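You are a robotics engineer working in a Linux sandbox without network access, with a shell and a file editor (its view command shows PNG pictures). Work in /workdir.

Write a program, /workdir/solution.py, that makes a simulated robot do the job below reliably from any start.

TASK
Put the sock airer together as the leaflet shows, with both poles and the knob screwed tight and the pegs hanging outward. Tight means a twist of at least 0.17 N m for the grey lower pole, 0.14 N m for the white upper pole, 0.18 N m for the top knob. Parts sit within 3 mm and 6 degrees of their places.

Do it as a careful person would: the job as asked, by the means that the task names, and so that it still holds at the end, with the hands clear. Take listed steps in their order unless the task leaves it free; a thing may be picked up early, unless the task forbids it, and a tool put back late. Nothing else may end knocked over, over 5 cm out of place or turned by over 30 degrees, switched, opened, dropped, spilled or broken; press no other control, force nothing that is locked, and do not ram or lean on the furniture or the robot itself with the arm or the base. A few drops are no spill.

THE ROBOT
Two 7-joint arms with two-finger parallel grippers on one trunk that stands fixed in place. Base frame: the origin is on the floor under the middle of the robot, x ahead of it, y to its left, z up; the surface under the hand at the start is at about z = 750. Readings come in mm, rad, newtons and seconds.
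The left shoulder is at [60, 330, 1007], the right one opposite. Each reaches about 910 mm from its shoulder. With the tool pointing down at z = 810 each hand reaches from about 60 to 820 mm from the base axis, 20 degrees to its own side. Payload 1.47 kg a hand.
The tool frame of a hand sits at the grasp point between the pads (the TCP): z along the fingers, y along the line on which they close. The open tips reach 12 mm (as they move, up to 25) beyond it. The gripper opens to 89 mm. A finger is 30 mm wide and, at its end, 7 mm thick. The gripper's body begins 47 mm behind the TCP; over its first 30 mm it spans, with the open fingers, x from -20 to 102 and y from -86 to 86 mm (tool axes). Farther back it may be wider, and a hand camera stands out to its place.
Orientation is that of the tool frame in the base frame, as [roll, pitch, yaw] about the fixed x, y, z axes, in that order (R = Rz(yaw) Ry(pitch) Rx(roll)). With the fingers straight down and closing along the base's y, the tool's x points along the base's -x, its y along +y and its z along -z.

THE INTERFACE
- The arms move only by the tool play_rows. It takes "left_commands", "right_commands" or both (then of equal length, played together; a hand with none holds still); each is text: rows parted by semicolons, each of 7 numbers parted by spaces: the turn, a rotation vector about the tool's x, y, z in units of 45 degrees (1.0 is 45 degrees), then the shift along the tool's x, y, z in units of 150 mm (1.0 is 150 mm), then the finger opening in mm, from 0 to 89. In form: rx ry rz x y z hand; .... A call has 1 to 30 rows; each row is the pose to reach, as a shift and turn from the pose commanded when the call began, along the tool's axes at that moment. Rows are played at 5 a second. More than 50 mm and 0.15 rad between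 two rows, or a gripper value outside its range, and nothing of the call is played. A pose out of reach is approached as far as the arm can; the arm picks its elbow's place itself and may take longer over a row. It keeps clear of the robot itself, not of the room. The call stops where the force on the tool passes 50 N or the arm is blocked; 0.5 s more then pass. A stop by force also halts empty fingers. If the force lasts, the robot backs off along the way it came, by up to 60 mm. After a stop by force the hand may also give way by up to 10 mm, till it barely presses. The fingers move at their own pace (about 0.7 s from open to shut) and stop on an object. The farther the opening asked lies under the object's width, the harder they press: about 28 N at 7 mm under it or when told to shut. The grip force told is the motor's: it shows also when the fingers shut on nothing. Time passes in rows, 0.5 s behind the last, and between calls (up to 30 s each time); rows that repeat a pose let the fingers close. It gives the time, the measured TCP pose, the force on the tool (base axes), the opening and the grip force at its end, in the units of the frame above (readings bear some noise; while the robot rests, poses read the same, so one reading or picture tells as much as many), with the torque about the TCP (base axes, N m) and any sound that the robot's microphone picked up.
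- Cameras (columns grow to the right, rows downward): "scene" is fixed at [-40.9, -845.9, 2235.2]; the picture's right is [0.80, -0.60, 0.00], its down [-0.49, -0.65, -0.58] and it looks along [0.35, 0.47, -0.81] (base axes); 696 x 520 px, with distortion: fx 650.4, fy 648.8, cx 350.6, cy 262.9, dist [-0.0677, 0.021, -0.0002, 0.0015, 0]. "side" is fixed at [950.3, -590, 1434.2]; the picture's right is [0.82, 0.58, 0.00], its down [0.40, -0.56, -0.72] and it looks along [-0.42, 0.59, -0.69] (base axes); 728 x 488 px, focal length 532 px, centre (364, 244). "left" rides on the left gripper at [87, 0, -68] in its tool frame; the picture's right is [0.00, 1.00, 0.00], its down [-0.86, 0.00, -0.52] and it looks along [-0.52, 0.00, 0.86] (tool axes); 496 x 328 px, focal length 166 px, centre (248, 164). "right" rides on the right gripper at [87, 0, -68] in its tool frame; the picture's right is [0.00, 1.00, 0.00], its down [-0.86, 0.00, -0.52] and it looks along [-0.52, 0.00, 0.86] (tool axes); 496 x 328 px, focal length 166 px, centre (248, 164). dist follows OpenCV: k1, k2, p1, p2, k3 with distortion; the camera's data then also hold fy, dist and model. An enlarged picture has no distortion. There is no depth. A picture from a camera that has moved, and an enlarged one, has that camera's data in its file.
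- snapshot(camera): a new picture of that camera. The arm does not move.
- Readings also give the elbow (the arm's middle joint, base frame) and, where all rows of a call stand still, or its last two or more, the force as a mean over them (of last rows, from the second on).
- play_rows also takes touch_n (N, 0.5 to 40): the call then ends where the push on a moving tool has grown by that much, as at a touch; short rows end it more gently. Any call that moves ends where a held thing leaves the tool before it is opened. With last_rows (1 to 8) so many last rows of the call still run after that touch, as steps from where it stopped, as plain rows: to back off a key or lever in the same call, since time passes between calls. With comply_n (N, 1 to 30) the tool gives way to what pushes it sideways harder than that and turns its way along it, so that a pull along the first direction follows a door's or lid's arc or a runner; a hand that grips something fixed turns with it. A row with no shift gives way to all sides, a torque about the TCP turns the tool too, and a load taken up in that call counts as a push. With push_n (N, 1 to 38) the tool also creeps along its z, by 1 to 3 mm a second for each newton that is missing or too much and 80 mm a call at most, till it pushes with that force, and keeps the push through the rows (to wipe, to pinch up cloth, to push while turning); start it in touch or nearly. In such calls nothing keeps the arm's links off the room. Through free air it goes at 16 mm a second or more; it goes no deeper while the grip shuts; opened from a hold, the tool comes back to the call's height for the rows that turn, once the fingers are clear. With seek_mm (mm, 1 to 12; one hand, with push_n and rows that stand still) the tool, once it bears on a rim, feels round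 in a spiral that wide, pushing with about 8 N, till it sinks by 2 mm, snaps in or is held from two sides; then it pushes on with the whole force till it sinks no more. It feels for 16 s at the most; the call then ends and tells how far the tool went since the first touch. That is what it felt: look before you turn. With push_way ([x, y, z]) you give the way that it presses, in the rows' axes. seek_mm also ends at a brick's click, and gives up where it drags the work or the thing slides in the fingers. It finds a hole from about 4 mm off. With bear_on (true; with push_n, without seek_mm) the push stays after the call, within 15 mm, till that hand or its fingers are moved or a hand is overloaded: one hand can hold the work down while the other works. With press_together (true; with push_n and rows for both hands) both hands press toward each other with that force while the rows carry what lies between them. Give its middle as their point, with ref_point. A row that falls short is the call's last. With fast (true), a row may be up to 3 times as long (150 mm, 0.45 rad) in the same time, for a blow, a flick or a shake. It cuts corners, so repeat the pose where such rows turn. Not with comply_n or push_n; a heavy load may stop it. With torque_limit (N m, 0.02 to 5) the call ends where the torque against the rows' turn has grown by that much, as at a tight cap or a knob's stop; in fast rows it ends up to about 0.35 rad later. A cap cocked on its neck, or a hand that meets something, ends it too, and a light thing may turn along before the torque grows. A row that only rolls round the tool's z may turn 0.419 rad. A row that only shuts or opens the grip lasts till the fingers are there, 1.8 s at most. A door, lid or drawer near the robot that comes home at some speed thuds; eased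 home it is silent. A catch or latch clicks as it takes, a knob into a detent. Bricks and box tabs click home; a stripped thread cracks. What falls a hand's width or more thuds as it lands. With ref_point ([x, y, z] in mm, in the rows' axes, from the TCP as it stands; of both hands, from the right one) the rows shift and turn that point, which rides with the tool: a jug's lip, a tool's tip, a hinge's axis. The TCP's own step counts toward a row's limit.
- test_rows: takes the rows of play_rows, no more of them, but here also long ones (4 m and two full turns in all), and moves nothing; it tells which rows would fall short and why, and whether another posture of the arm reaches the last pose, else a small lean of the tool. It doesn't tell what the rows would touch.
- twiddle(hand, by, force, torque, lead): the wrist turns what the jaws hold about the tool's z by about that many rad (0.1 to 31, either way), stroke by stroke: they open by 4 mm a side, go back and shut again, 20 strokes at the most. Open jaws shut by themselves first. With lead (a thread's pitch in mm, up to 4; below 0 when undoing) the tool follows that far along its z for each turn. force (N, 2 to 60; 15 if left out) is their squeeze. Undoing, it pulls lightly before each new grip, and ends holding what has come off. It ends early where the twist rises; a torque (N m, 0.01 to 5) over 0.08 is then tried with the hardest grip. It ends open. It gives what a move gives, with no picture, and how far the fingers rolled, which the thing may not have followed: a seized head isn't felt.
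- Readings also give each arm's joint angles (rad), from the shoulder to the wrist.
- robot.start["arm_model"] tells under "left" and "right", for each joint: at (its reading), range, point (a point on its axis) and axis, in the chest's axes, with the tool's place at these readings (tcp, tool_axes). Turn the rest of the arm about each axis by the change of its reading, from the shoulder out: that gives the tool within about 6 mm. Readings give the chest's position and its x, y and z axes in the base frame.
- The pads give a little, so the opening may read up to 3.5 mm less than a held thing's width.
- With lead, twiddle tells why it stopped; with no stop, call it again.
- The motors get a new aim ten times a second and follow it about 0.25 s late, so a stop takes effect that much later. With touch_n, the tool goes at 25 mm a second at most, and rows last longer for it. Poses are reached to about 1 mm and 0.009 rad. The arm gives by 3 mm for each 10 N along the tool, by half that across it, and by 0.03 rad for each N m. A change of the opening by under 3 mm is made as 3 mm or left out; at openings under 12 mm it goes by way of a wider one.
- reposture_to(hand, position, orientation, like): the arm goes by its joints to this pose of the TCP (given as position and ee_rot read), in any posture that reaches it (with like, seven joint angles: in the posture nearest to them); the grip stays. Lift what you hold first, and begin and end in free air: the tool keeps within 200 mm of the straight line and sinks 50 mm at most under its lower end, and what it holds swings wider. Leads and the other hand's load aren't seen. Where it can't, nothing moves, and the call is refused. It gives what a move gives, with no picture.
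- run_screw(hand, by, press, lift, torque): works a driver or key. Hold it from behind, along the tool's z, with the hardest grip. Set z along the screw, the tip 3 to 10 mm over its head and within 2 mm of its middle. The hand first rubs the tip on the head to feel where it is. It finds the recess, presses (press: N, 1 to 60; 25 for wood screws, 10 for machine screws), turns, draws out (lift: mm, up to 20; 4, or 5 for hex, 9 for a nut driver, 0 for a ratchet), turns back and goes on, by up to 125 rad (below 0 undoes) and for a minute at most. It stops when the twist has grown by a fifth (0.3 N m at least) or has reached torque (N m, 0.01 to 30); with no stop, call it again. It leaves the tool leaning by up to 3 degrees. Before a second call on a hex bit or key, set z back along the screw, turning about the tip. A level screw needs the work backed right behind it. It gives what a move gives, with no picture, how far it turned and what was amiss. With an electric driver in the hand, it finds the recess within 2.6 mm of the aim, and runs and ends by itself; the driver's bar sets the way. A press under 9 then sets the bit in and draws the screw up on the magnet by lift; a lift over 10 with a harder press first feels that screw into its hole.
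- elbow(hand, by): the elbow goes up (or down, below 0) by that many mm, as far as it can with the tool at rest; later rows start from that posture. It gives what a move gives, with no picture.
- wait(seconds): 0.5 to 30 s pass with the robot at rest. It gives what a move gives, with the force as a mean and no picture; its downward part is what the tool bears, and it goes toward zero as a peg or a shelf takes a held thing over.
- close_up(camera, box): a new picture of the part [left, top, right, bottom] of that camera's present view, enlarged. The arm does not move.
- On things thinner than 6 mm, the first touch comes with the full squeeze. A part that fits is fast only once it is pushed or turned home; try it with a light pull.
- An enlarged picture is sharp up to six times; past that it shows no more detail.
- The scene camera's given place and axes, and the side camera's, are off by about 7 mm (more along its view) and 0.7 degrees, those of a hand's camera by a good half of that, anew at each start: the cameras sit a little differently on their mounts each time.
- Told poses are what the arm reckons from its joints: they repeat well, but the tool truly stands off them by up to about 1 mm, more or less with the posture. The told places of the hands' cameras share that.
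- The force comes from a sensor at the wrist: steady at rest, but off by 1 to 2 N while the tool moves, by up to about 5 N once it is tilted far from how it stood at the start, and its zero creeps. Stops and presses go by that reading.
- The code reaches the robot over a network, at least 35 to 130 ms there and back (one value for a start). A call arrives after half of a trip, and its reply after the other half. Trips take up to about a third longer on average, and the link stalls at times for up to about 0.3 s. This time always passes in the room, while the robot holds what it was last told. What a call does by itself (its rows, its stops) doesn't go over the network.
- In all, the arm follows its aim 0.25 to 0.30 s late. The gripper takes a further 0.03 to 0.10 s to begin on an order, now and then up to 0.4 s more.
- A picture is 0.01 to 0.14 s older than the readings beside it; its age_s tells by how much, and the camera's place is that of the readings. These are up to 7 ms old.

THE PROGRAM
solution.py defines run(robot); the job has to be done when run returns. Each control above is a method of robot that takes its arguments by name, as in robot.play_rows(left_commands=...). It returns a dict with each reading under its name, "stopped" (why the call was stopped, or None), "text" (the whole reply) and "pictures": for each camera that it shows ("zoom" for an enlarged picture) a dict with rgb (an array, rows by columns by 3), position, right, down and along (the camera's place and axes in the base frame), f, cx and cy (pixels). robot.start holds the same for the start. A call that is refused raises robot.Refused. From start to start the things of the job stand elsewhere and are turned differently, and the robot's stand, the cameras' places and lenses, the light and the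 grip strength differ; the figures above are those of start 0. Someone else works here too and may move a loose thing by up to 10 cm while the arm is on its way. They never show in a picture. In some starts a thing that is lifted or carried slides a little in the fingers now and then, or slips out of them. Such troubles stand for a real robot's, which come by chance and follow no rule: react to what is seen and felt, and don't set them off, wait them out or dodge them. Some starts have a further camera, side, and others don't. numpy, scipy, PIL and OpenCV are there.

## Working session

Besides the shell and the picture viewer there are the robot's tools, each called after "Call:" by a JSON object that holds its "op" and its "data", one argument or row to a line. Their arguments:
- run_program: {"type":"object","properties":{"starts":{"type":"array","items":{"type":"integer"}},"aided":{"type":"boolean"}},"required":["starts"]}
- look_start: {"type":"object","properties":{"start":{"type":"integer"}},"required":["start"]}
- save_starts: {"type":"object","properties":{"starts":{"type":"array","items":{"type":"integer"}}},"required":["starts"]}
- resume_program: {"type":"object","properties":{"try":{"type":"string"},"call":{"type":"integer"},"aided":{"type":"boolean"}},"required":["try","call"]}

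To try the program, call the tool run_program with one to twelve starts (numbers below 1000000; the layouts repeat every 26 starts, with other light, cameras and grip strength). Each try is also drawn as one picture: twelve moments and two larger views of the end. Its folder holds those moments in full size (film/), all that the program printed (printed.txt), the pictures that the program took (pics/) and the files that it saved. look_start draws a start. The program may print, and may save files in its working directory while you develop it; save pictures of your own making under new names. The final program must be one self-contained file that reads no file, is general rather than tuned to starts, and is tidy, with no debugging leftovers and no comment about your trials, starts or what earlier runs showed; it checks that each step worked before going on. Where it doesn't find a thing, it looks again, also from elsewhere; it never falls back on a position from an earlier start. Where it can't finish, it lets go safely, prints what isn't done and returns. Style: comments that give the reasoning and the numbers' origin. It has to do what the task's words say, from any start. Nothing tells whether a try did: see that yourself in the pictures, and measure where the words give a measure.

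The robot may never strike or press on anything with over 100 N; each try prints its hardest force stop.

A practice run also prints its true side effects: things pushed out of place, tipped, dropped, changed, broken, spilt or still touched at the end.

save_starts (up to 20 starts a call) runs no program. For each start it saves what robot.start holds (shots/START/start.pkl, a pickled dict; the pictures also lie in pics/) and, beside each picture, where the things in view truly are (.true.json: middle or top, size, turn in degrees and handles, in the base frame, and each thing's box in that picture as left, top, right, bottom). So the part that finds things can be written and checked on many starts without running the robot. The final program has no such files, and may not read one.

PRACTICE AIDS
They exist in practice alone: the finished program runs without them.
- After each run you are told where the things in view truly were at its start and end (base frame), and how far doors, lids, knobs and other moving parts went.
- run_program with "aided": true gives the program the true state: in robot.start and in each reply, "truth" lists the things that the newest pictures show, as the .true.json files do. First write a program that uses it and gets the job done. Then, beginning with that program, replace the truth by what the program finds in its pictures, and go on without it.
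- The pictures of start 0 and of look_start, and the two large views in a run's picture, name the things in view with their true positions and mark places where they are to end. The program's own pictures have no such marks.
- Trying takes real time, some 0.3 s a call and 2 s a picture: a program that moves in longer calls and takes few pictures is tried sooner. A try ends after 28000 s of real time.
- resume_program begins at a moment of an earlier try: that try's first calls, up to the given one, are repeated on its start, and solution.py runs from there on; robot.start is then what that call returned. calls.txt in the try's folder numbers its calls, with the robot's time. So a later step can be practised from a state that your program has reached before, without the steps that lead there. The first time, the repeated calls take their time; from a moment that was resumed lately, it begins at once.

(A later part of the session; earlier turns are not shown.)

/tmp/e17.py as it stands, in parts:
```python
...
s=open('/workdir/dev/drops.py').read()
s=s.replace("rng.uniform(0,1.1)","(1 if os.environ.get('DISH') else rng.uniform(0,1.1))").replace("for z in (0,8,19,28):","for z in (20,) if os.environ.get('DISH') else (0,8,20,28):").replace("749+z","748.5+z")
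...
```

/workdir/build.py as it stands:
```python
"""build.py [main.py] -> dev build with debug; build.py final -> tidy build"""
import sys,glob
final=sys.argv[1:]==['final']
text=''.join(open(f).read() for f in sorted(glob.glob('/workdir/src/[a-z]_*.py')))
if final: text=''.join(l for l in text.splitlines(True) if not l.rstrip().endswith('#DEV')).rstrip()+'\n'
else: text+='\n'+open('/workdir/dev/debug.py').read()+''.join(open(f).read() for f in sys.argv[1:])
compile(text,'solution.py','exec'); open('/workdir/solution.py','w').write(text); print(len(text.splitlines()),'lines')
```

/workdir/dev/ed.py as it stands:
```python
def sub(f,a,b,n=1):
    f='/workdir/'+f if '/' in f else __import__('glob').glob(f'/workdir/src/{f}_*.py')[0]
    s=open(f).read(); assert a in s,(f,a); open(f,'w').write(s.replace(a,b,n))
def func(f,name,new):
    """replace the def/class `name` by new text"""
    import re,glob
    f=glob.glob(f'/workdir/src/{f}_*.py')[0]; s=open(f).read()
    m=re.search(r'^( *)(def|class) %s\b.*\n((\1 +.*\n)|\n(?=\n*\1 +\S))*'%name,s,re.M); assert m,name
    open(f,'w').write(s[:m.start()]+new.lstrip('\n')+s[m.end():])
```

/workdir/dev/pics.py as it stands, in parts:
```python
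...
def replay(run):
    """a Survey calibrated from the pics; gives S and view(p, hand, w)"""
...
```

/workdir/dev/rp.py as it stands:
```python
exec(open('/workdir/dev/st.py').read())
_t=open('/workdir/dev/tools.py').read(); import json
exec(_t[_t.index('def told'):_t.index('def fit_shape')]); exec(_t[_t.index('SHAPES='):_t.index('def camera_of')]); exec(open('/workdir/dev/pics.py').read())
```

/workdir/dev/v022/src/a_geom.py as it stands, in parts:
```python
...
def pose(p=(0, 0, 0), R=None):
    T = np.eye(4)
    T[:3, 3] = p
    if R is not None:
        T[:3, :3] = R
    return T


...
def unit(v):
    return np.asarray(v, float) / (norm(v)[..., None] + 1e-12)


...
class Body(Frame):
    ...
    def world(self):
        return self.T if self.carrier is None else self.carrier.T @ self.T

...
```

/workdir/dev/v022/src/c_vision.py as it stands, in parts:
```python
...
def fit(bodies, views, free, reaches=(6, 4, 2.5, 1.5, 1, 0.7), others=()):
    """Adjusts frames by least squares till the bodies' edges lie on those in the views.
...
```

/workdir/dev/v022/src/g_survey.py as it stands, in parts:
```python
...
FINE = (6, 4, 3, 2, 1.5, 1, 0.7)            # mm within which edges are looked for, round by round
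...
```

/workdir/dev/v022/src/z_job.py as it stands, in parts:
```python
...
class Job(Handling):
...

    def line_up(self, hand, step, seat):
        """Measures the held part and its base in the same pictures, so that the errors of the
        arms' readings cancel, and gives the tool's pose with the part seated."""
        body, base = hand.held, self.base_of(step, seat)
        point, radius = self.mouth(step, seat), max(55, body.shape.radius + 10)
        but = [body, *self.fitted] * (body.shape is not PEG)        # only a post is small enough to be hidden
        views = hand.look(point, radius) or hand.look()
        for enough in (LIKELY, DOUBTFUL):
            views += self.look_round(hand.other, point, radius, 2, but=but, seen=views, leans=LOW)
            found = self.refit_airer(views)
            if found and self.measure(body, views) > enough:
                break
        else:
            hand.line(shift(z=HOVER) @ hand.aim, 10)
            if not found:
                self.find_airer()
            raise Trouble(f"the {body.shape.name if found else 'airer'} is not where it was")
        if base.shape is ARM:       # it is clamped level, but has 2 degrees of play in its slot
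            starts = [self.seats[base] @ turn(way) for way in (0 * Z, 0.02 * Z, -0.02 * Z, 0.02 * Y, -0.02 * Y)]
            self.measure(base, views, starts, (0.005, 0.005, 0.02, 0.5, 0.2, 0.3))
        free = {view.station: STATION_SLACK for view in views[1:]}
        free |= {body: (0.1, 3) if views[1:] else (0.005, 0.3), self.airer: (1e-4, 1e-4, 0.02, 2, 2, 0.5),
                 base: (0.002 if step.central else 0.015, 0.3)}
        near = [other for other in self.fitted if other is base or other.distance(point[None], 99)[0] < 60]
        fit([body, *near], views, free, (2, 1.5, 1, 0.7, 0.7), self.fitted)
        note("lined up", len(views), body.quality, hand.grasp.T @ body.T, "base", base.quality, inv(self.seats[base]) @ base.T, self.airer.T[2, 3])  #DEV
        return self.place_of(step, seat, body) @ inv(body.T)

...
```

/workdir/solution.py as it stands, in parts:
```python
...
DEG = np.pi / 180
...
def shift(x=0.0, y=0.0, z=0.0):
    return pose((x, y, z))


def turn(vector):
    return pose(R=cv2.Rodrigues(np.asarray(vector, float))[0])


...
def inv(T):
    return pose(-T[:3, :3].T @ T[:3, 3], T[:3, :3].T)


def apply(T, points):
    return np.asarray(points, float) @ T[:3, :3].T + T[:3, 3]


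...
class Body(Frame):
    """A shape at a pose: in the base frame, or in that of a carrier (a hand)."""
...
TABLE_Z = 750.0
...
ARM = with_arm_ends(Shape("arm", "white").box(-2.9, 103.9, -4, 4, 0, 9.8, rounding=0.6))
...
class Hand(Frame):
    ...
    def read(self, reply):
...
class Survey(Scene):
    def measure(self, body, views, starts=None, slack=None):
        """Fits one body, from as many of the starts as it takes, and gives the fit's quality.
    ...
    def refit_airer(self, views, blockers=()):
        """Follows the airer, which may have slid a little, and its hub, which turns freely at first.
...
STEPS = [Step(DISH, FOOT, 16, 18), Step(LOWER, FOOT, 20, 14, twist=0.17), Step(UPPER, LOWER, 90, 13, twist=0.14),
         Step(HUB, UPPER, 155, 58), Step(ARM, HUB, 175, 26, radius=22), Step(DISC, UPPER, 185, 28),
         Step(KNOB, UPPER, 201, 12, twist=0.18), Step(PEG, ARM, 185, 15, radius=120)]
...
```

View /workdir/pics/a.png

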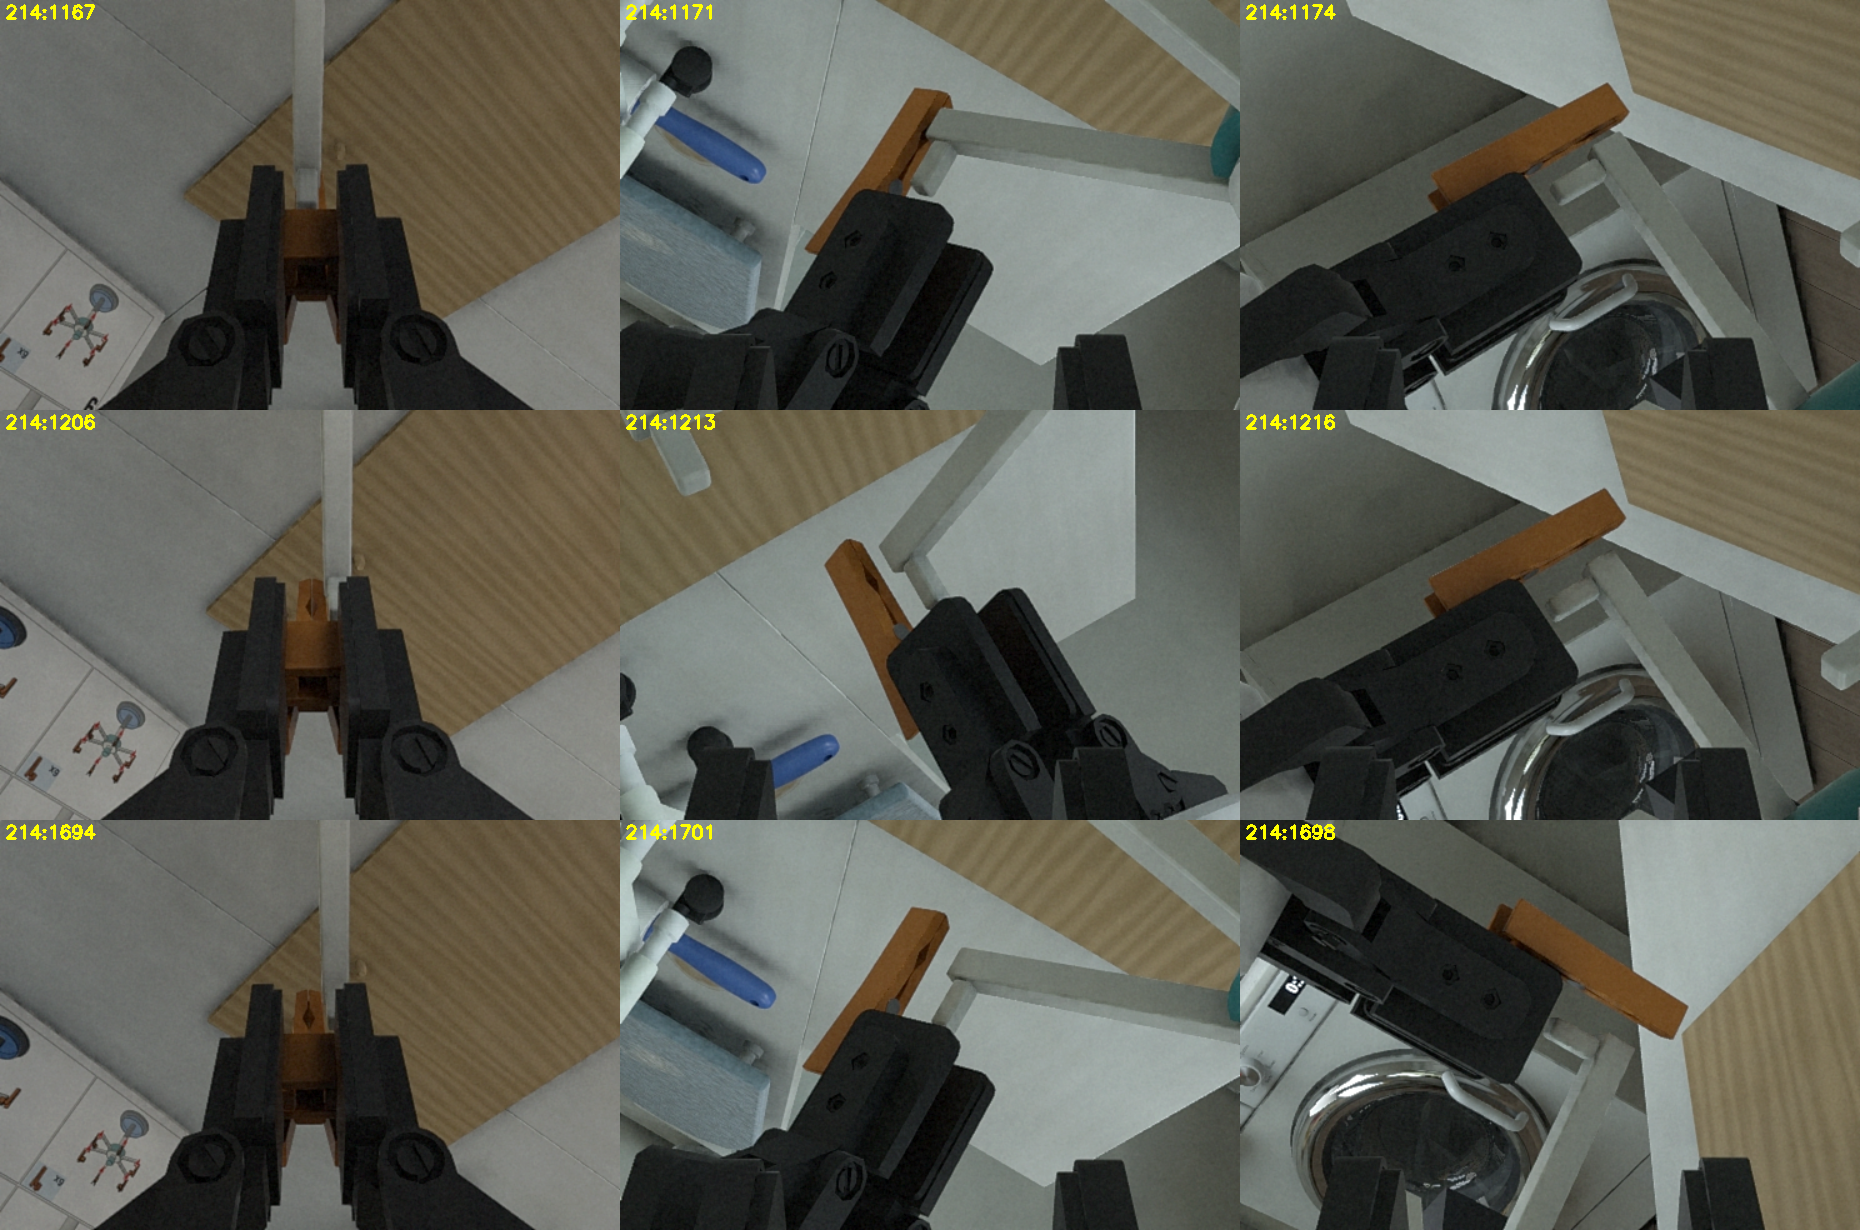

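```bash
cd /workdir; sed -n 1,147p src/c_vision.py; cat > /tmp/t18.py <<'E'
exec(open('/workdir/dev/rp.py').read())
S,view=replay('022_start214'); L,R=S.hands
S.airer.T=shift(515,-50,TABLE_Z)@turn(44*DEG*Z)
for st in STEPS[:-1]:
    for seat in st.seats:
        b=Body(st.shape,seat,S.airer); S.fitted.append(b); S.seats[b]=seat
base=[b for b in S.fitted if b.shape is ARM][0]; A0=S.airer.T
for ns in ((1167,1171,1174),(1206,1213,1216),(1694,1701,1698)):
    views=[view(ns[0],L,12),view(ns[1],R),view(ns[2],R)]
    for yaw in (0,-1,1,-3.5,3.5):
        S.airer.T=A0@turn(yaw*DEG*Z); base.T=S.seats[base]
        S.refit_airer(views)
        p0=apply(inv(A0)@base.world,np.array([98,0,10.]))
        starts = [S.seats[base] @ turn(way) for way in (0 * Z, 0.02 * Z, -0.02 * Z, 0.02 * Y, -0.02 * Y)]
        S.measure(base, views, starts, (0.005, 0.005, 0.02, 0.5, 0.2, 0.3))
        print(ns[0],yaw,'post',p0,apply(inv(A0)@base.world,np.array([98,0,10.])),'q %.2f'%base.quality)
E
python build.py dev/resume.py >/dev/null; time python /tmp/t18.py 2>&1 | cut -c1-200; cp dev/v022/solution.py solution.py; cat dev/st.py | head -20
```

```text
# ----------------------------------------------------------------------------------------
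# Measuring: the shapes' edges are fitted to the edges in pictures.
# ----------------------------------------------------------------------------------------
STATION_SLACK = (7e-4, 0.4)     # rad and mm by which a hand stands off its told pose
PART_RADIUS = 70                # mm: the loose parts are smaller, the foot and the fixtures larger


def tint_of(rgb, tint):
    """How much white-balanced colours are like a part of that tint, and unlike what it lies on."""
    r, g, b = (rgb[..., i] + 4.0 for i in range(3))
    if tint == "orange":        # gloss pales a peg and bright light yellows it, but it stays redder than wood
        least = np.minimum(0.5 - 0.46 * b / r, 0.33) - 0.05 * ramp(r, 110, 190)
        return ramp(1 - g / r - np.maximum(least, 0.16), -0.02, 0.015) * ramp(r, 20, 30)
    if tint == "teal":
        return ramp(1 - r / g, 0.22, 0.40) * ramp(g / b, 0.75, 0.88) * ramp(g, 14, 24)
    if tint == "blue":
        return ramp(1 - r / b, 0.28, 0.42) * ramp(b / g, 1.15, 1.30) * ramp(b, 20, 32)
    if tint == "warm":
        return ramp(1 - b / r, 0.22, 0.34) * ramp(1 - g / r, 0.1, 0.17) * ramp(r, 20, 30)
    if tint == "wood":
        return ramp(1 - b / r, 0.15, 0.35)
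    return 0.8 * (np.log(b) if tint == "white" else -np.log(r))


class View:
    """A picture, with the pose of the hand (station) and of the camera on that hand (mount)."""

    def __init__(self, picture, station, mount, gains=1.0, own=()):
        self.rgb, self.gains = picture["rgb"], np.float32(gains)
        self.f, self.centre = picture["f"], np.array([picture["cx"], picture["cy"]]) - 0.5
        self.size = np.array(self.rgb.shape[1::-1])
        self.station, self.mount, self.own = station, mount, list(own)
        self.smooth = cv2.GaussianBlur(self.rgb.astype(np.float32), (0, 0), 0.9) * self.gains
        self.tint = functools.cache(lambda tint: tint_of(self.smooth, tint).astype(np.float32))
        self.clear = functools.cache(lambda others: 1 - self.cover([*self.own, *others], 1))

    @property
    def camera(self):
        return self.station.T @ self.mount.T

    @property
    def eye(self):
        return self.camera[:3, 3]

    def project(self, points):
        c = apply(inv(self.camera), points)
        return self.centre + self.f * c[..., :2] / np.maximum(c[..., 2:], 1.0)

    def inside(self, pixels, border=2):
        return ((pixels > border) & (pixels < self.size - 1 - border)).all(-1)

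    def ray(self, pixels):
        xy = (np.asarray(pixels, float) - self.centre) / self.f
        return unit(np.concatenate([xy, np.ones_like(xy[..., :1])], -1)) @ self.camera[:3, :3].T

    def cover(self, bodies, grow=0):
        """A mask of the pixels that the bodies take up."""
        mask = np.zeros(self.rgb.shape[:2], np.uint8)
        for body in bodies:
            for corners, _, _ in body.shape.blocks:
                points = apply(body.world, corners)
                if apply(inv(self.camera), points)[:, 2].min() > 5:
                    cv2.fillConvexPoly(mask, cv2.convexHull(np.int32(self.project(points) * 4)), 1, shift=2)
        return cv2.dilate(mask, np.ones((2 * grow + 1,) * 2, np.uint8)).astype(np.float32)

    def mask(self, tint, others):
        """Where a part of that tint shows. Off the boards, a warm patch is a peg unless it is wide: the floor."""
        if tint != "orange":
            return self.tint(tint)
        wood = self.cover([body for body in others if body.shape.tint == "wood"], 2 + int(self.f / 200))
        n = int(22 * self.f / max(self.eye[2] - TABLE_Z, 150))
        floor = cv2.dilate(cv2.erode(self.tint("warm") * (1 - wood) * (1 - self.tint(tint)), np.ones((n, n))),
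                           np.ones((2 * n, 2 * n)))
        return np.maximum(self.tint(tint), self.tint("warm") * (1 - wood) * (floor < 0.3))

    def hidden(self, points, others=()):
        eye, hidden = self.eye, np.zeros(len(points), bool)
        for body in [*self.own, *others]:
            hidden |= body.hides(eye, points)
        return hidden

    def behind(self, points, others):
        """As hidden, for very many points: by way of a coarse picture of distances."""
        grid = np.stack(np.meshgrid(*(np.arange(0, n, 4) for n in self.size)), -1)
        eye, ends = self.eye, self.eye + 2000 * self.ray(grid.reshape(-1, 2))
        depth = 2000 * np.min([body.entry(eye, ends) for body in [*self.own, *others]], 0).reshape(grid.shape[:2])
        return norm(points - eye) > sample(depth, self.project(points) / 4) + 3


def sample(image, pixels):
    flat = np.resize(pixels.astype(np.float32), (pixels.size // 512 + 1, 256, 2))
    values = cv2.remap(image, flat, None, cv2.INTER_LINEAR, borderMode=cv2.BORDER_REPLICATE)
    return values.reshape(-1, *image.shape[2:])[:pixels.size // 2].reshape(pixels.shape[:-1] + image.shape[2:])


def lattice(low, high, step):
    return np.stack(np.meshgrid(*(np.arange(a, b + 1e-6, step) for a, b in zip(low, high)), indexing="ij"), -1)


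def best_views(views, points):
    """Of each station's views, the sharpest that shows most of the points."""
    best = {}
    for view in sorted(views, key=lambda v: (min(0.8, v.inside(v.project(points)).mean()), v.f)):
        if view.inside(view.project(points.mean(0))):
            best[view.station] = view
    return list(best.values())


def find_edges(body, view, reach, others):
    """Looks for each visible edge point of body within reach (mm) across its expected place.

    Gives the points, the pixels that a mm's shift of each moves it across its edge, how many
    pixels off the edge was found, a weight (0: none found), and whether it is on the silhouette.
    """
    W, C = body.world, view.camera
    places, tangents, outs, outer, shown = body.shape.outline(apply(inv(W), C[:3, 3]))
    points = apply(W, places)
    pixels = view.project(points)
    shown &= view.inside(pixels, 4)
    shown[shown] = ~view.hidden(points[shown], [o for o in others if o is not body])
    points, pixels, outer = points[shown], pixels[shown], outer[shown]
    if not len(points):
        return None
    along = unit(view.project(points + 0.1 * tangents[shown] @ W[:3, :3].T) - pixels)
    across = along[:, ::-1] * (1, -1)
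    across *= np.sign(dot(across, view.project(points + 0.1 * outs[shown] @ W[:3, :3].T) - pixels))[:, None]
    c = apply(inv(C), points)
    scale = view.f / c[:, 2]
    lever = np.column_stack([across, -dot(across, c[:, :2]) / c[:, 2]]) * scale[:, None] @ C[:3, :3].T

    span = max(2.0, reach * np.median(scale))
    steps = np.arange(-int(span) - 4, int(span) + 5)
    strip = pixels[:, None] + across[:, None] * steps[:, None]
    colours = sum(sample(view.smooth, strip + along[:, None] * k) for k in (-1.5, 0, 1.5)) / 3
    change = norm(colours[:, 3:-1] - colours[:, 1:-3])
    contrast = change / (colours[:, 2:-2].mean(-1) + 25)
    tint = tint_of(colours, body.shape.tint)
    fall = np.clip(tint[:, :-4] - tint[:, 4:], 0, 0.6) * outer[:, None]
    peak = (change[:, 1:-1] >= change[:, :-2]) & (change[:, 1:-1] > change[:, 2:]) & (contrast[:, 1:-1] > 0.03)
    strength = (np.minimum(contrast, 0.2) * (1 + 10 * fall))[:, 1:-1] * peak
    best = np.argmax(strength * np.exp(-np.square(steps[3:-3] / span)), 1)
    rows = np.arange(len(best))
    before, top, after = (change[rows, best + k] for k in range(3))
    off = steps[3:-3][best] + np.clip(0.5 * (before - after) / (before - 2 * top + after - 1e-6), -0.5, 0.5)
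    weight = ramp(strength[rows, best], 0.02, 0.12) * np.where(outer, 1.0, 0.4)
    body.shown, body.across = shown, across  #DEV
    return points, lever, off, weight, outer
[158 0 2 p0] <foot [710.2 -50.4 748.8] tilt0.0 yaw0.0 q0.96> [1.   0.98 1.02] [1.05 0.97 0.98]
[158 0 9 p0] <leaflet [861.3 -52.  751.4] tilt0.0 yaw-12.1 q0.98> <board [626. 205. 748.] tilt0.0 yaw0.3 q0.95> <rack [ 626.4 -270.6  747.3] tilt0.0 yaw-0.3 q0.86>
[158 0 10 p0] airer True T([519.52 -53.53 750.56] [ 0.  -0.  42.6]) 2 [0.0, 0.0, 0.0, 0.0, 0.4, 0.84, 0.4, 0.0, 0.0, 0.0, 0.79, 0.07, 0.0]
1167 0 post [120.76  -8.61 185.56] [120.84  -8.64 186.  ] q 0.82
[158 0 12 p0] airer True T([516.38 -49.28 748.07] [-0.   0.  43.6]) 13 [0.0, 0.0, 0.0, 0.0, 0.73, 0.73, 0.0, 0.0, 0.0, 0.0, 0.85, 0.58, 0.0]
1167 -1 post [121.49  -1.21 183.07] [122.56  -1.57 182.8 ] q 0.93
[158 0 13 p0] airer True T([519.52 -53.56 750.5 ] [ 0.  -0.  42.7]) 2 [0.0, 0.0, 0.0, 0.0, 0.46, 0.83, 0.4, 0.0, 0.0, 0.0, 0.79, 0.36, 0.0]
1167 1 post [120.74  -8.47 185.51] [120.84  -8.64 185.97] q 0.82
[158 0 14 p0] airer True T([519.01 -52.67 749.69] [-0.   0.  43.4]) 1 [0.0, 0.0, 0.0, 0.0, 0.51, 0.79, 0.0, 0.0, 0.0, 0.0, 0.72, 0.43, 0.0]
1167 -3.5 post [121.03  -6.   184.69] [121.34  -4.93 184.14] q 0.79
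[158 0 15 p0] airer True T([516.65 -48.24 748.08] [-0.   0.  43.1]) 2 [0.0, 0.0, 0.0, 0.0, 0.43, 0.84, 0.55, 0.0, 0.0, 0.0, 0.86, 0.58, 0.0]
1167 3.5 post [122.4   -1.72 183.08] [122.9   -1.09 182.68] q 0.91
[158 0 17 p0] airer True T([518.24 -51.97 750.47] [ 0.  -0.  41.3]) 13 [0.0, 0.0, 0.0, 0.0, 0.67, 0.69, 0.5, 0.0, 0.0, 0.0, 0.64, 0.0, 0.0]
1206 0 post [120.83  -9.32 185.47] [120.82  -9.18 186.02] q 0.74
[158 0 19 p0] airer True T([516.72 -49.49 748.1 ] [-0.   0.  43.7]) 13 [0.0, 0.0, 0.0, 0.0, 0.64, 0.83, 0.0, 0.0, 0.0, 0.0, 0.83, 0.0, 0.0]
1206 -1 post [121.59  -1.55 183.09] [122.33  -1.49 182.55] q 0.89
[158 0 22 p0] airer True T([518.19 -51.91 750.36] [ 0.  -0.  41.4]) 13 [0.0, 0.0, 0.0, 0.0, 0.67, 0.7, 0.5, 0.0, 0.0, 0.0, 0.73, 0.0, 0.0]
1206 1 post [120.84  -9.08 185.36] [120.83  -9.13 185.97] q 0.73
[158 0 24 p0] airer True T([517.99 -51.28 749.64] [-0.  -0.  42.4]) 13 [0.0, 0.0, 0.0, 0.0, 0.67, 0.67, 0.55, 0.0, 0.0, 0.0, 0.71, 0.0, 0.0]
1206 -3.5 post [121.21  -6.35 184.64] [121.96  -2.08 183.11] q 0.82
[158 0 25 p0] airer True T([516.52 -48.02 747.92] [-0.  0. 43.]) 2 [0.0, 0.0, 0.0, 0.0, 0.69, 0.89, 0.55, 0.0, 0.0, 0.0, 0.7, 0.0, 0.0]
1206 3.5 post [122.45  -1.64 182.92] [122.72  -1.15 182.4 ] q 0.88
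[158 0 27 p0] airer False T([515. -50. 750.] [ 0.  0. 44.]) 13 [0.0, 0.0, 0.0, 0.0, 0.19, 0.58, 0.51, 0.0, 0.0, 0.0, 0.49, 0.0, 0.0]
1694 0 post [120.  -0. 185.] [120.22  -1.62 184.07] q 0.51
[158 0 30 p0] airer True T([514.6  -48.79 748.86] [ 0.   0.  42.6]) 13 [0.0, 0.0, 0.0, 0.0, 0.0, 0.48, 0.59, 0.0, 0.0, 0.0, 0.86, 0.0, 0.0]
1694 -1 post [120.51  -1.88 183.86] [121.41  -1.9  183.21] q 0.84
[158 0 32 p0] airer True T([516.82 -49.53 749.62] [-0.  -0.  41.7]) 13 [0.0, 0.0, 0.0, 0.0, 0.45, 0.66, 0.38, 0.0, 0.0, 0.0, 0.83, 0.0, 0.0]
1694 1 post [121.53  -5.81 184.62] [121.4   -5.01 184.49] q 0.79
[158 0 35 p0] airer True T([517.37 -50.09 749.32] [-0.   0.  42.5]) 13 [0.0, 0.0, 0.0, 0.0, 0.55, 0.8, 0.48, 0.0, 0.0, 0.0, 0.86, 0.0, 0.0]
1694 -3.5 post [121.6   -4.9  184.32] [121.45  -4.98 184.31] q 0.80
[158 0 37 p0] airer True T([516.43 -48.61 748.58] [ 0.   0.  43.1]) 13 [0.0, 0.0, 0.0, 0.0, 0.55, 0.62, 0.63, 0.0, 0.0, 0.0, 0.86, 0.0, 0.0]
1694 3.5 post [121.99  -1.85 183.58] [122.06  -1.67 183.14] q 0.87
"""exec: gives job(path) = Job with a saved state, on the mock"""
__name__='st'; exec(open('/workdir/dev/mock.py').read()); os.chdir('/tmp'); exec(compile(open('/workdir/src/z_job.py').read(),'/workdir/src/z_job.py','exec')); exec(open('/workdir/dev/debug.py').read()); _LOG=sys.stdout; trace=keep=lambda *a:None
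def job(path):
    d=pickle.load(open(path if path[0]=='/' else '/workdir/runs/'+path,'rb')); B=[Body(SH[n],T) for n,T,q in d['fix']+d['loose']]+[Body(SH[n],d['airer']@T) for n,T,q in d['fitted']]
    M=Mock(pickle.load(open('/workdir/shots/0/start.pkl','rb')),B); S=Job(M); set_state(S,d)
    for h in S.hands: h.mount.T,h.gains,h.opening=CAMERA_MOUNT,1.,89
    return S
def homed(S):
    for h in S.hands:
        q=h.chain.posture(h.home); h.q,h.T,h.aim,h.limbs=q,h.home,h.home,h.chain.limbs(q); h.body=Body(gripper(30),h.T)
        m=h.robot.H[h.side]; m.q,m.T=q,h.home
    return S
def why(S,body,spare=10,most=12):
    for cost,hand,g,T in sorted(S.picks(body,spare),key=lambda p:p[0])[:most]:
        M=[Body(gripper(round(g.width+8)),T@shift(z=-b)) for b in (0,20,45)]+[Body(gripper(round(g.width)),shift(z=45)@T)]
        gaps={o.shape.name+('*' if o is body else ''):round(float(min(m.gap(o) for m in (M[:3] if o is body else M))),1) for o in sorted(S.bodies,key=lambda o:-min(m.gap(o) for m in M))}
        q=hand.chain.posture(T@shift(z=-45),shift(z=45)@T,T)
        print('%.1f'%cost,hand.side[0],T[:3,3].round(),'ap',T[:3,2].round(1),'x',T[:3,0].round(1),'low %.1f'%(M[0].lowest-750),{k:v for k,v in gaps.items() if v<1.5},None if q is None else 'limb %.0f'%S.limb_gap(hand,hand.chain.solve(T,q),False))
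real	0m39.312s
user	0m37.588s
sys	0m0.217s
```

```bash
cd /workdir; cat > /tmp/e1.py <<'E'
exec(open('/workdir/dev/ed.py').read())
sub('z','''        if base.shape is ARM:       # it is clamped level, but has 2 degrees of play in its slot
            starts = [self.seats[base] @ turn(way) for way in (0 * Z, 0.02 * Z, -0.02 * Z, 0.02 * Y, -0.02 * Y)]
            self.measure(base, views, starts, (0.005, 0.005, 0.02, 0.5, 0.2, 0.3))
''','''        if base.shape is ARM:
            self.measure_arm(base, views)
''')
sub('z','''    def line_up(self, hand, step, seat):''','''    def measure_arm(self, arm, views):
        """Fits an arm that is clamped level, but has 2 degrees of play in its slot. Against the grey table one
        of its edges may pass for the other, so after a miss the fit is also begun up to its width of 8 mm aside."""
        starts = [self.seats[arm] @ turn(way) for way in (0 * Z, 0.02 * Z, -0.02 * Z, 0.02 * Y, -0.02 * Y)]
        began, across, results = self.airer.T, arm.world[:3, 1], []
        for aside in (0, 4, -4, 8, -8) if self.landings else (0,):
            if aside:
                self.airer.T, arm.T = pose(aside * across) @ began, self.seats[arm]
                self.refit_airer(views)
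            quality = self.measure(arm, views, starts, (0.005, 0.005, 0.02, 0.5, 0.2, 0.3))
            results.append((quality - 0.02 * bool(aside), self.airer.T, arm.T))     # of equal fits, the first counts
        arm.quality, self.airer.T, arm.T = max(results, key=lambda result: result[0])

    def line_up(self, hand, step, seat):''')
E
python /tmp/e1.py; cat > /tmp/t19.py <<'E'
exec(open('/workdir/dev/rp.py').read())
S,view=replay('022_start214'); L,R=S.hands
note=lambda *a:None
S.airer.T=shift(515,-50,TABLE_Z)@turn(44*DEG*Z)
for st in STEPS[:-1]:
    for seat in st.seats:
        b=Body(st.shape,seat,S.airer); S.fitted.append(b); S.seats[b]=seat
base=[b for b in S.fitted if b.shape is ARM][0]; A0=S.airer.T; S.landings=1
ALL=((1167,1171,1174),(1206,1213,1216),(1233,1234,1237),(1251,1252,1255),(1272,1273,1276),(1338,1342,1345),(1356,1359,1362),(1373,1374,1377),(1409,1417,1420),(1437,1438,1441),(1507,1511,1514),(1531,1532,1535),(1568,1574,1578),(1604,1611,1614),(1631,1632,1633),(1694,1701,1698))
k=int(sys.argv[1])
for ns in ALL[k::int(sys.argv[2])]:
    views=[view(ns[0],L,12),view(ns[1],R),view(ns[2],R)]; out=''
    for T in (shift(519.5,-53.5,750.5)@turn(42.6*DEG*Z), shift(516.4,-49.3,748)@turn(43.6*DEG*Z)):
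        S.airer.T=T; base.T=S.seats[base]; t=time.time()
        S.refit_airer(views); S.measure_arm(base,views)
        out+=' | %s q %.2f %.0fs'%(apply(inv(A0)@base.world,np.array([98,0,10.])),base.quality,time.time()-t)
    print(ns[0],out,flush=True)
E
nproc; N=4; for k in $(seq 0 $((N-1))); do OMP_NUM_THREADS=1 OPENBLAS_NUM_THREADS=1 python /tmp/t19.py $k $N 2>&1 | grep -v "^\[158" & done; wait
```

```text
2
1167  | [120.84  -8.65 185.99] q 0.82 23s | [122.88  -1.11 182.7 ] q 0.91 17s
1272  | [122.14  -2.3  183.48] q 0.88 22s | [122.6   -1.48 182.77] q 0.88 22s
1409  | [122.29  -1.95 183.78] q 0.93 14s | [122.28  -1.98 183.8 ] q 0.95 14s
1568  | [122.67  -1.88 182.58] q 0.83 22s | [122.58  -1.96 182.61] q 0.85 22s
1233  | [122.    -1.68 182.63] q 0.84 23s | [122.51  -1.53 182.64] q 0.89 18s
1356  | [121.63  -1.56 184.35] q 0.85 18s | [121.55  -1.79 184.36] q 0.85 17s
1507  | [121.07  -1.5  183.17] q 0.81 25s | [122.15  -1.65 183.11] q 0.84 26s
1631  | [121.95  -1.68 183.47] q 0.89 16s | [122.41  -1.48 183.39] q 0.90 15s
1251  | [122.16  -1.74 182.8 ] q 0.91 27s | [122.55  -1.48 182.76] q 0.92 22s
1373  | [121.95  -2.06 182.74] q 0.83 21s | [122.25  -1.99 182.72] q 0.85 21s
1531  | [122.51  -2.12 182.71] q 0.93 23s | [122.48  -1.83 182.58] q 0.89 17s
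1694  | [120.41  -9.9  186.39] q 0.70 29s | [120.35 -10.16 186.45] q 0.69 13s
1206  | [121.91  -1.95 182.83] q 0.79 27s | [122.65  -1.24 182.51] q 0.88 30s
1338  | [121.6   -1.75 183.24] q 0.85 25s | [122.25  -1.63 183.24] q 0.92 30s
1437  | [122.32  -2.28 183.26] q 0.85 25s | [122.29  -2.23 183.1 ] q 0.91 23s
1604  | [121.66  -2.37 183.74] q 0.56 14s | [121.95  -2.05 183.77] q 0.59 14s
```

```bash
cd /workdir; cat > /tmp/e2.py <<'E'
exec(open('/workdir/dev/ed.py').read())
func('z','measure_arm','''    def measure_arm(self, arm, views):
        """Fits an arm that is clamped level, but has 2 degrees of play in its slot.

        Against the grey table, one of its edges may pass for the other. So after a miss, fits that
        look only 2 mm far are also begun from either side, up to just over the arm's width of 8 mm.
        """
        starts = [self.seats[arm] @ turn(way) for way in (0 * Z, 0.02 * Z, -0.02 * Z, 0.02 * Y, -0.02 * Y)]
        play = (0.005, 0.005, 0.02, 0.5, 0.2, 0.3)
        results = [(self.measure(arm, views, starts, play), self.airer.T, arm.T)]
        began, across = self.airer.T, arm.world[:3, 1]
        for aside in range(-9, 10, 3) if self.landings else ():
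            self.airer.T, arm.T = pose(aside * across) @ began, self.seats[arm]
            fit([arm], views, {self.airer: (1e-4, 1e-4, 0.02, 3, 3, 2), arm: play}, (2, *FINE[3:]), self.fitted + self.held)
            results.append((arm.quality - 0.03, self.airer.T, arm.T))       # it has to be clearly better
        arm.quality, self.airer.T, arm.T = max(results, key=lambda result: result[0])
''')
E
python /tmp/e2.py; grep -n "def measure_arm" -B3 -A22 src/z_job.py;  N=2; for k in $(seq 0 $((N-1))); do OMP_NUM_THREADS=1 OPENBLAS_NUM_THREADS=1 python /tmp/t19.py $k $N 2>&1 | grep -v "^\[158" & done; wait
```

```text
217-            return place
218-        return pose(place[:3, 3]) @ swing(body.world[:3, 2], place[:3, 2]) @ pose(R=body.world[:3, :3])
219-
220:    def measure_arm(self, arm, views):
221-        """Fits an arm that is clamped level, but has 2 degrees of play in its slot.
222-
223-        Against the grey table, one of its edges may pass for the other. So after a miss, fits that
224-        look only 2 mm far are also begun from either side, up to just over the arm's width of 8 mm.
225-        """
226-        starts = [self.seats[arm] @ turn(way) for way in (0 * Z, 0.02 * Z, -0.02 * Z, 0.02 * Y, -0.02 * Y)]
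227-        play = (0.005, 0.005, 0.02, 0.5, 0.2, 0.3)
228-        results = [(self.measure(arm, views, starts, play), self.airer.T, arm.T)]
229-        began, across = self.airer.T, arm.world[:3, 1]
230-        for aside in range(-9, 10, 3) if self.landings else ():
231-            self.airer.T, arm.T = pose(aside * across) @ began, self.seats[arm]
232-            fit([arm], views, {self.airer: (1e-4, 1e-4, 0.02, 3, 3, 2), arm: play}, (2, *FINE[3:]), self.fitted + self.held)
233-            results.append((arm.quality - 0.03, self.airer.T, arm.T))       # it has to be clearly better
234-        arm.quality, self.airer.T, arm.T = max(results, key=lambda result: result[0])
235-
236-    def line_up(self, hand, step, seat):
237-        """Measures the held part and its base in the same pictures, so that the errors of the
238-        arms' readings cancel, and gives the tool's pose with the part seated."""
239-        body, base = hand.held, self.base_of(step, seat)
240-        point, radius = self.mouth(step, seat), max(55, body.shape.radius + 10)
241-        but = [body, *self.fitted] * (body.shape is not PEG)        # only a post is small enough to be hidden
242-        views = hand.look(point, radius) or hand.look()
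1167  | [120.84  -8.65 185.99] q 0.82 1s | [122.88  -1.11 182.7 ] q 0.91 1s
1233  | [120.67  -9.38 186.02] q 0.79 1s | [122.51  -1.53 182.64] q 0.89 1s
1272  | [121.26  -5.42 184.48] q 0.79 3s | [122.6   -1.48 182.77] q 0.88 1s
1356  | [121.69  -1.35 184.35] q 0.84 1s | [121.86  -1.45 184.29] q 0.85 1s
1409  | [120.72  -8.68 186.39] q 0.80 1s | [122.28  -1.98 183.8 ] q 0.95 1s
1507  | [121.02  -5.01 184.63] q 0.81 3s | [122.15  -1.65 183.11] q 0.84 3s
1568  | [121.32  -5.87 184.29] q 0.83 1s | [122.58  -1.96 182.61] q 0.85 1s
1631  | [120.95  -9.16 185.66] q 0.84 1s | [122.41  -1.48 183.39] q 0.90 1s
1206  | [120.87  -9.1  185.92] q 0.76 3s | [122.65  -1.24 182.51] q 0.88 3s
1251  | [120.89  -4.97 184.08] q 0.78 3s | [122.55  -1.48 182.76] q 0.92 1s
1338  | [120.54  -9.57 186.61] q 0.78 3s | [122.25  -1.63 183.24] q 0.92 3s
1373  | [120.73  -7.78 183.65] q 0.73 3s | [120.5   -7.68 184.14] q 0.68 3s
1437  | [120.87  -6.29 184.93] q 0.81 3s | [122.29  -2.23 183.1 ] q 0.91 3s
1531  | [120.74  -9.23 185.74] q 0.79 1s | [122.9   -1.69 182.31] q 0.91 1s
1604  | [120.62  -9.89 185.83] q 0.54 3s | [121.95  -2.05 183.77] q 0.59 3s
1694  | [120.41  -9.9  186.39] q 0.70 3s | [121.83  -1.87 184.24] q 0.61 3s
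```

```bash
cd /workdir; cat > /tmp/e3.py <<'E'
exec(open('/workdir/dev/ed.py').read())
func('z','measure_arm','''    def measure_arm(self, arm, views):
        """Fits an arm that is clamped level, but has 2 degrees of play in its slot.

        The watching hand hardly tells its distance, and from above, against the grey table, one of its edges may
        pass for the other. So after a miss, fine fits are also begun along that hand's sight, past its width of 8 mm.
        """
        starts = [self.seats[arm] @ turn(way) for way in (0 * Z, 0.02 * Z, -0.02 * Z, 0.02 * Y, -0.02 * Y)]
        play = (0.005, 0.005, 0.02, 0.5, 0.2, 0.3)
        results = [(self.measure(arm, views, starts, play), self.airer.T, arm.T)]
        began, sight = self.airer.T, unit(sum(view.eye - arm.middle for view in views[-2:]))
        for along in np.linspace(-10, 10, 9) if self.landings else ():
            self.airer.T, arm.T = pose(along * sight) @ began, self.seats[arm]
            fit([arm], views, {self.airer: (1e-4, 1e-4, 0.02, 3, 3, 2), arm: play}, FINE[2:], self.fitted + self.held)
            results.append((arm.quality - 0.03, self.airer.T, arm.T))       # it has to be clearly better
        arm.quality, self.airer.T, arm.T = max(results, key=lambda result: result[0])
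''')
E
python /tmp/e3.py; N=2; for k in $(seq 0 $((N-1))); do OMP_NUM_THREADS=1 OPENBLAS_NUM_THREADS=1 python /tmp/t19.py $k $N 2>&1 | grep -v "^\[158" & done; wait
```

```text
1167  | [123.33  -1.38 182.3 ] q 0.89 1s | [122.88  -1.11 182.7 ] q 0.91 1s
1233  | [123.2   -1.23 182.08] q 0.86 1s | [122.51  -1.53 182.64] q 0.89 1s
1272  | [123.25  -1.35 182.47] q 0.86 3s | [122.6   -1.48 182.77] q 0.88 1s
1356  | [121.74  -1.53 184.15] q 0.83 1s | [121.86  -1.45 184.29] q 0.85 1s
1409  | [122.34  -1.72 183.41] q 0.92 1s | [122.28  -1.98 183.8 ] q 0.95 1s
1507  | [122.86  -1.71 182.59] q 0.87 3s | [122.15  -1.65 183.11] q 0.84 3s
1568  | [121.32  -5.87 184.29] q 0.83 1s | [122.58  -1.96 182.61] q 0.85 1s
1631  | [122.5   -1.15 182.6 ] q 0.89 1s | [122.41  -1.48 183.39] q 0.90 1s
1206  | [123.06  -0.98 181.87] q 0.88 3s | [122.65  -1.24 182.51] q 0.88 3s
1251  | [123.07  -1.23 182.27] q 0.88 3s | [122.55  -1.48 182.76] q 0.92 1s
1338  | [120.54  -9.57 186.61] q 0.78 3s | [122.25  -1.63 183.24] q 0.92 3s
1373  | [120.73  -7.78 183.65] q 0.73 3s | [121.04  -1.75 184.48] q 0.62 3s
1437  | [122.97  -2.02 182.62] q 0.89 3s | [122.29  -2.23 183.1 ] q 0.91 3s
1531  | [123.    -1.83 182.3 ] q 0.91 1s | [122.93  -1.71 182.31] q 0.91 1s
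1604  | [122.61  -1.57 182.6 ] q 0.56 3s | [121.95  -2.05 183.77] q 0.59 3s
1694  | [122.88  -1.81 180.34] q 0.76 3s | [121.83  -1.87 184.24] q 0.61 3s
```

```bash
cd /workdir; cat > /tmp/e4.py <<'E'
exec(open('/workdir/dev/ed.py').read())
sub('z','''        The watching hand hardly tells its distance, and from above, against the grey table, one of its edges may
        pass for the other. So after a miss, fine fits are also begun along that hand's sight, past its width of 8 mm.
''','''        From above, against the grey table, one of its edges may pass for the other, 8 mm away, and the
        watching hand hardly tells depth. So after a miss, fine fits are also begun along that hand's line of sight.
''')
E
python /tmp/e4.py; python build.py final; python -c "
import importlib.util as u; s=u.spec_from_file_location('s','solution.py'); m=u.module_from_spec(s); s.loader.exec_module(m); print('ok', m.run)"; diff solution.py dev/v022/solution.py; grep -n -i "DEV\b\|note(\|checkpoint\|open(\|pickle\|truth" solution.py | head; mkdir -p dev/v023; cp -r src solution.py dev/v023/; rm -rf __pycache__
```

```text
2312 lines
ok <function run at 0x7f5a4be05da0>
2085,2100d2084
<     def measure_arm(self, arm, views):
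<         """Fits an arm that is clamped level, but has 2 degrees of play in its slot.
< 
<         From above, against the grey table, one of its edges may pass for the other, 8 mm away, and the
<         watching hand hardly tells depth. So after a miss, fine fits are also begun along that hand's line of sight.
<         """
<         starts = [self.seats[arm] @ turn(way) for way in (0 * Z, 0.02 * Z, -0.02 * Z, 0.02 * Y, -0.02 * Y)]
<         play = (0.005, 0.005, 0.02, 0.5, 0.2, 0.3)
<         results = [(self.measure(arm, views, starts, play), self.airer.T, arm.T)]
<         began, sight = self.airer.T, unit(sum(view.eye - arm.middle for view in views[-2:]))
<         for along in np.linspace(-10, 10, 9) if self.landings else ():
<             self.airer.T, arm.T = pose(along * sight) @ began, self.seats[arm]
<             fit([arm], views, {self.airer: (1e-4, 1e-4, 0.02, 3, 3, 2), arm: play}, FINE[2:], self.fitted + self.held)
<             results.append((arm.quality - 0.03, self.airer.T, arm.T))       # it has to be clearly better
<         arm.quality, self.airer.T, arm.T = max(results, key=lambda result: result[0])
< 
2118,2119c2102,2104
<         if base.shape is ARM:
<             self.measure_arm(base, views)
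---
>         if base.shape is ARM:       # it is clamped level, but has 2 degrees of play in its slot
>             starts = [self.seats[base] @ turn(way) for way in (0 * Z, 0.02 * Z, -0.02 * Z, 0.02 * Y, -0.02 * Y)]
>             self.measure(base, views, starts, (0.005, 0.005, 0.02, 0.5, 0.2, 0.3))
```

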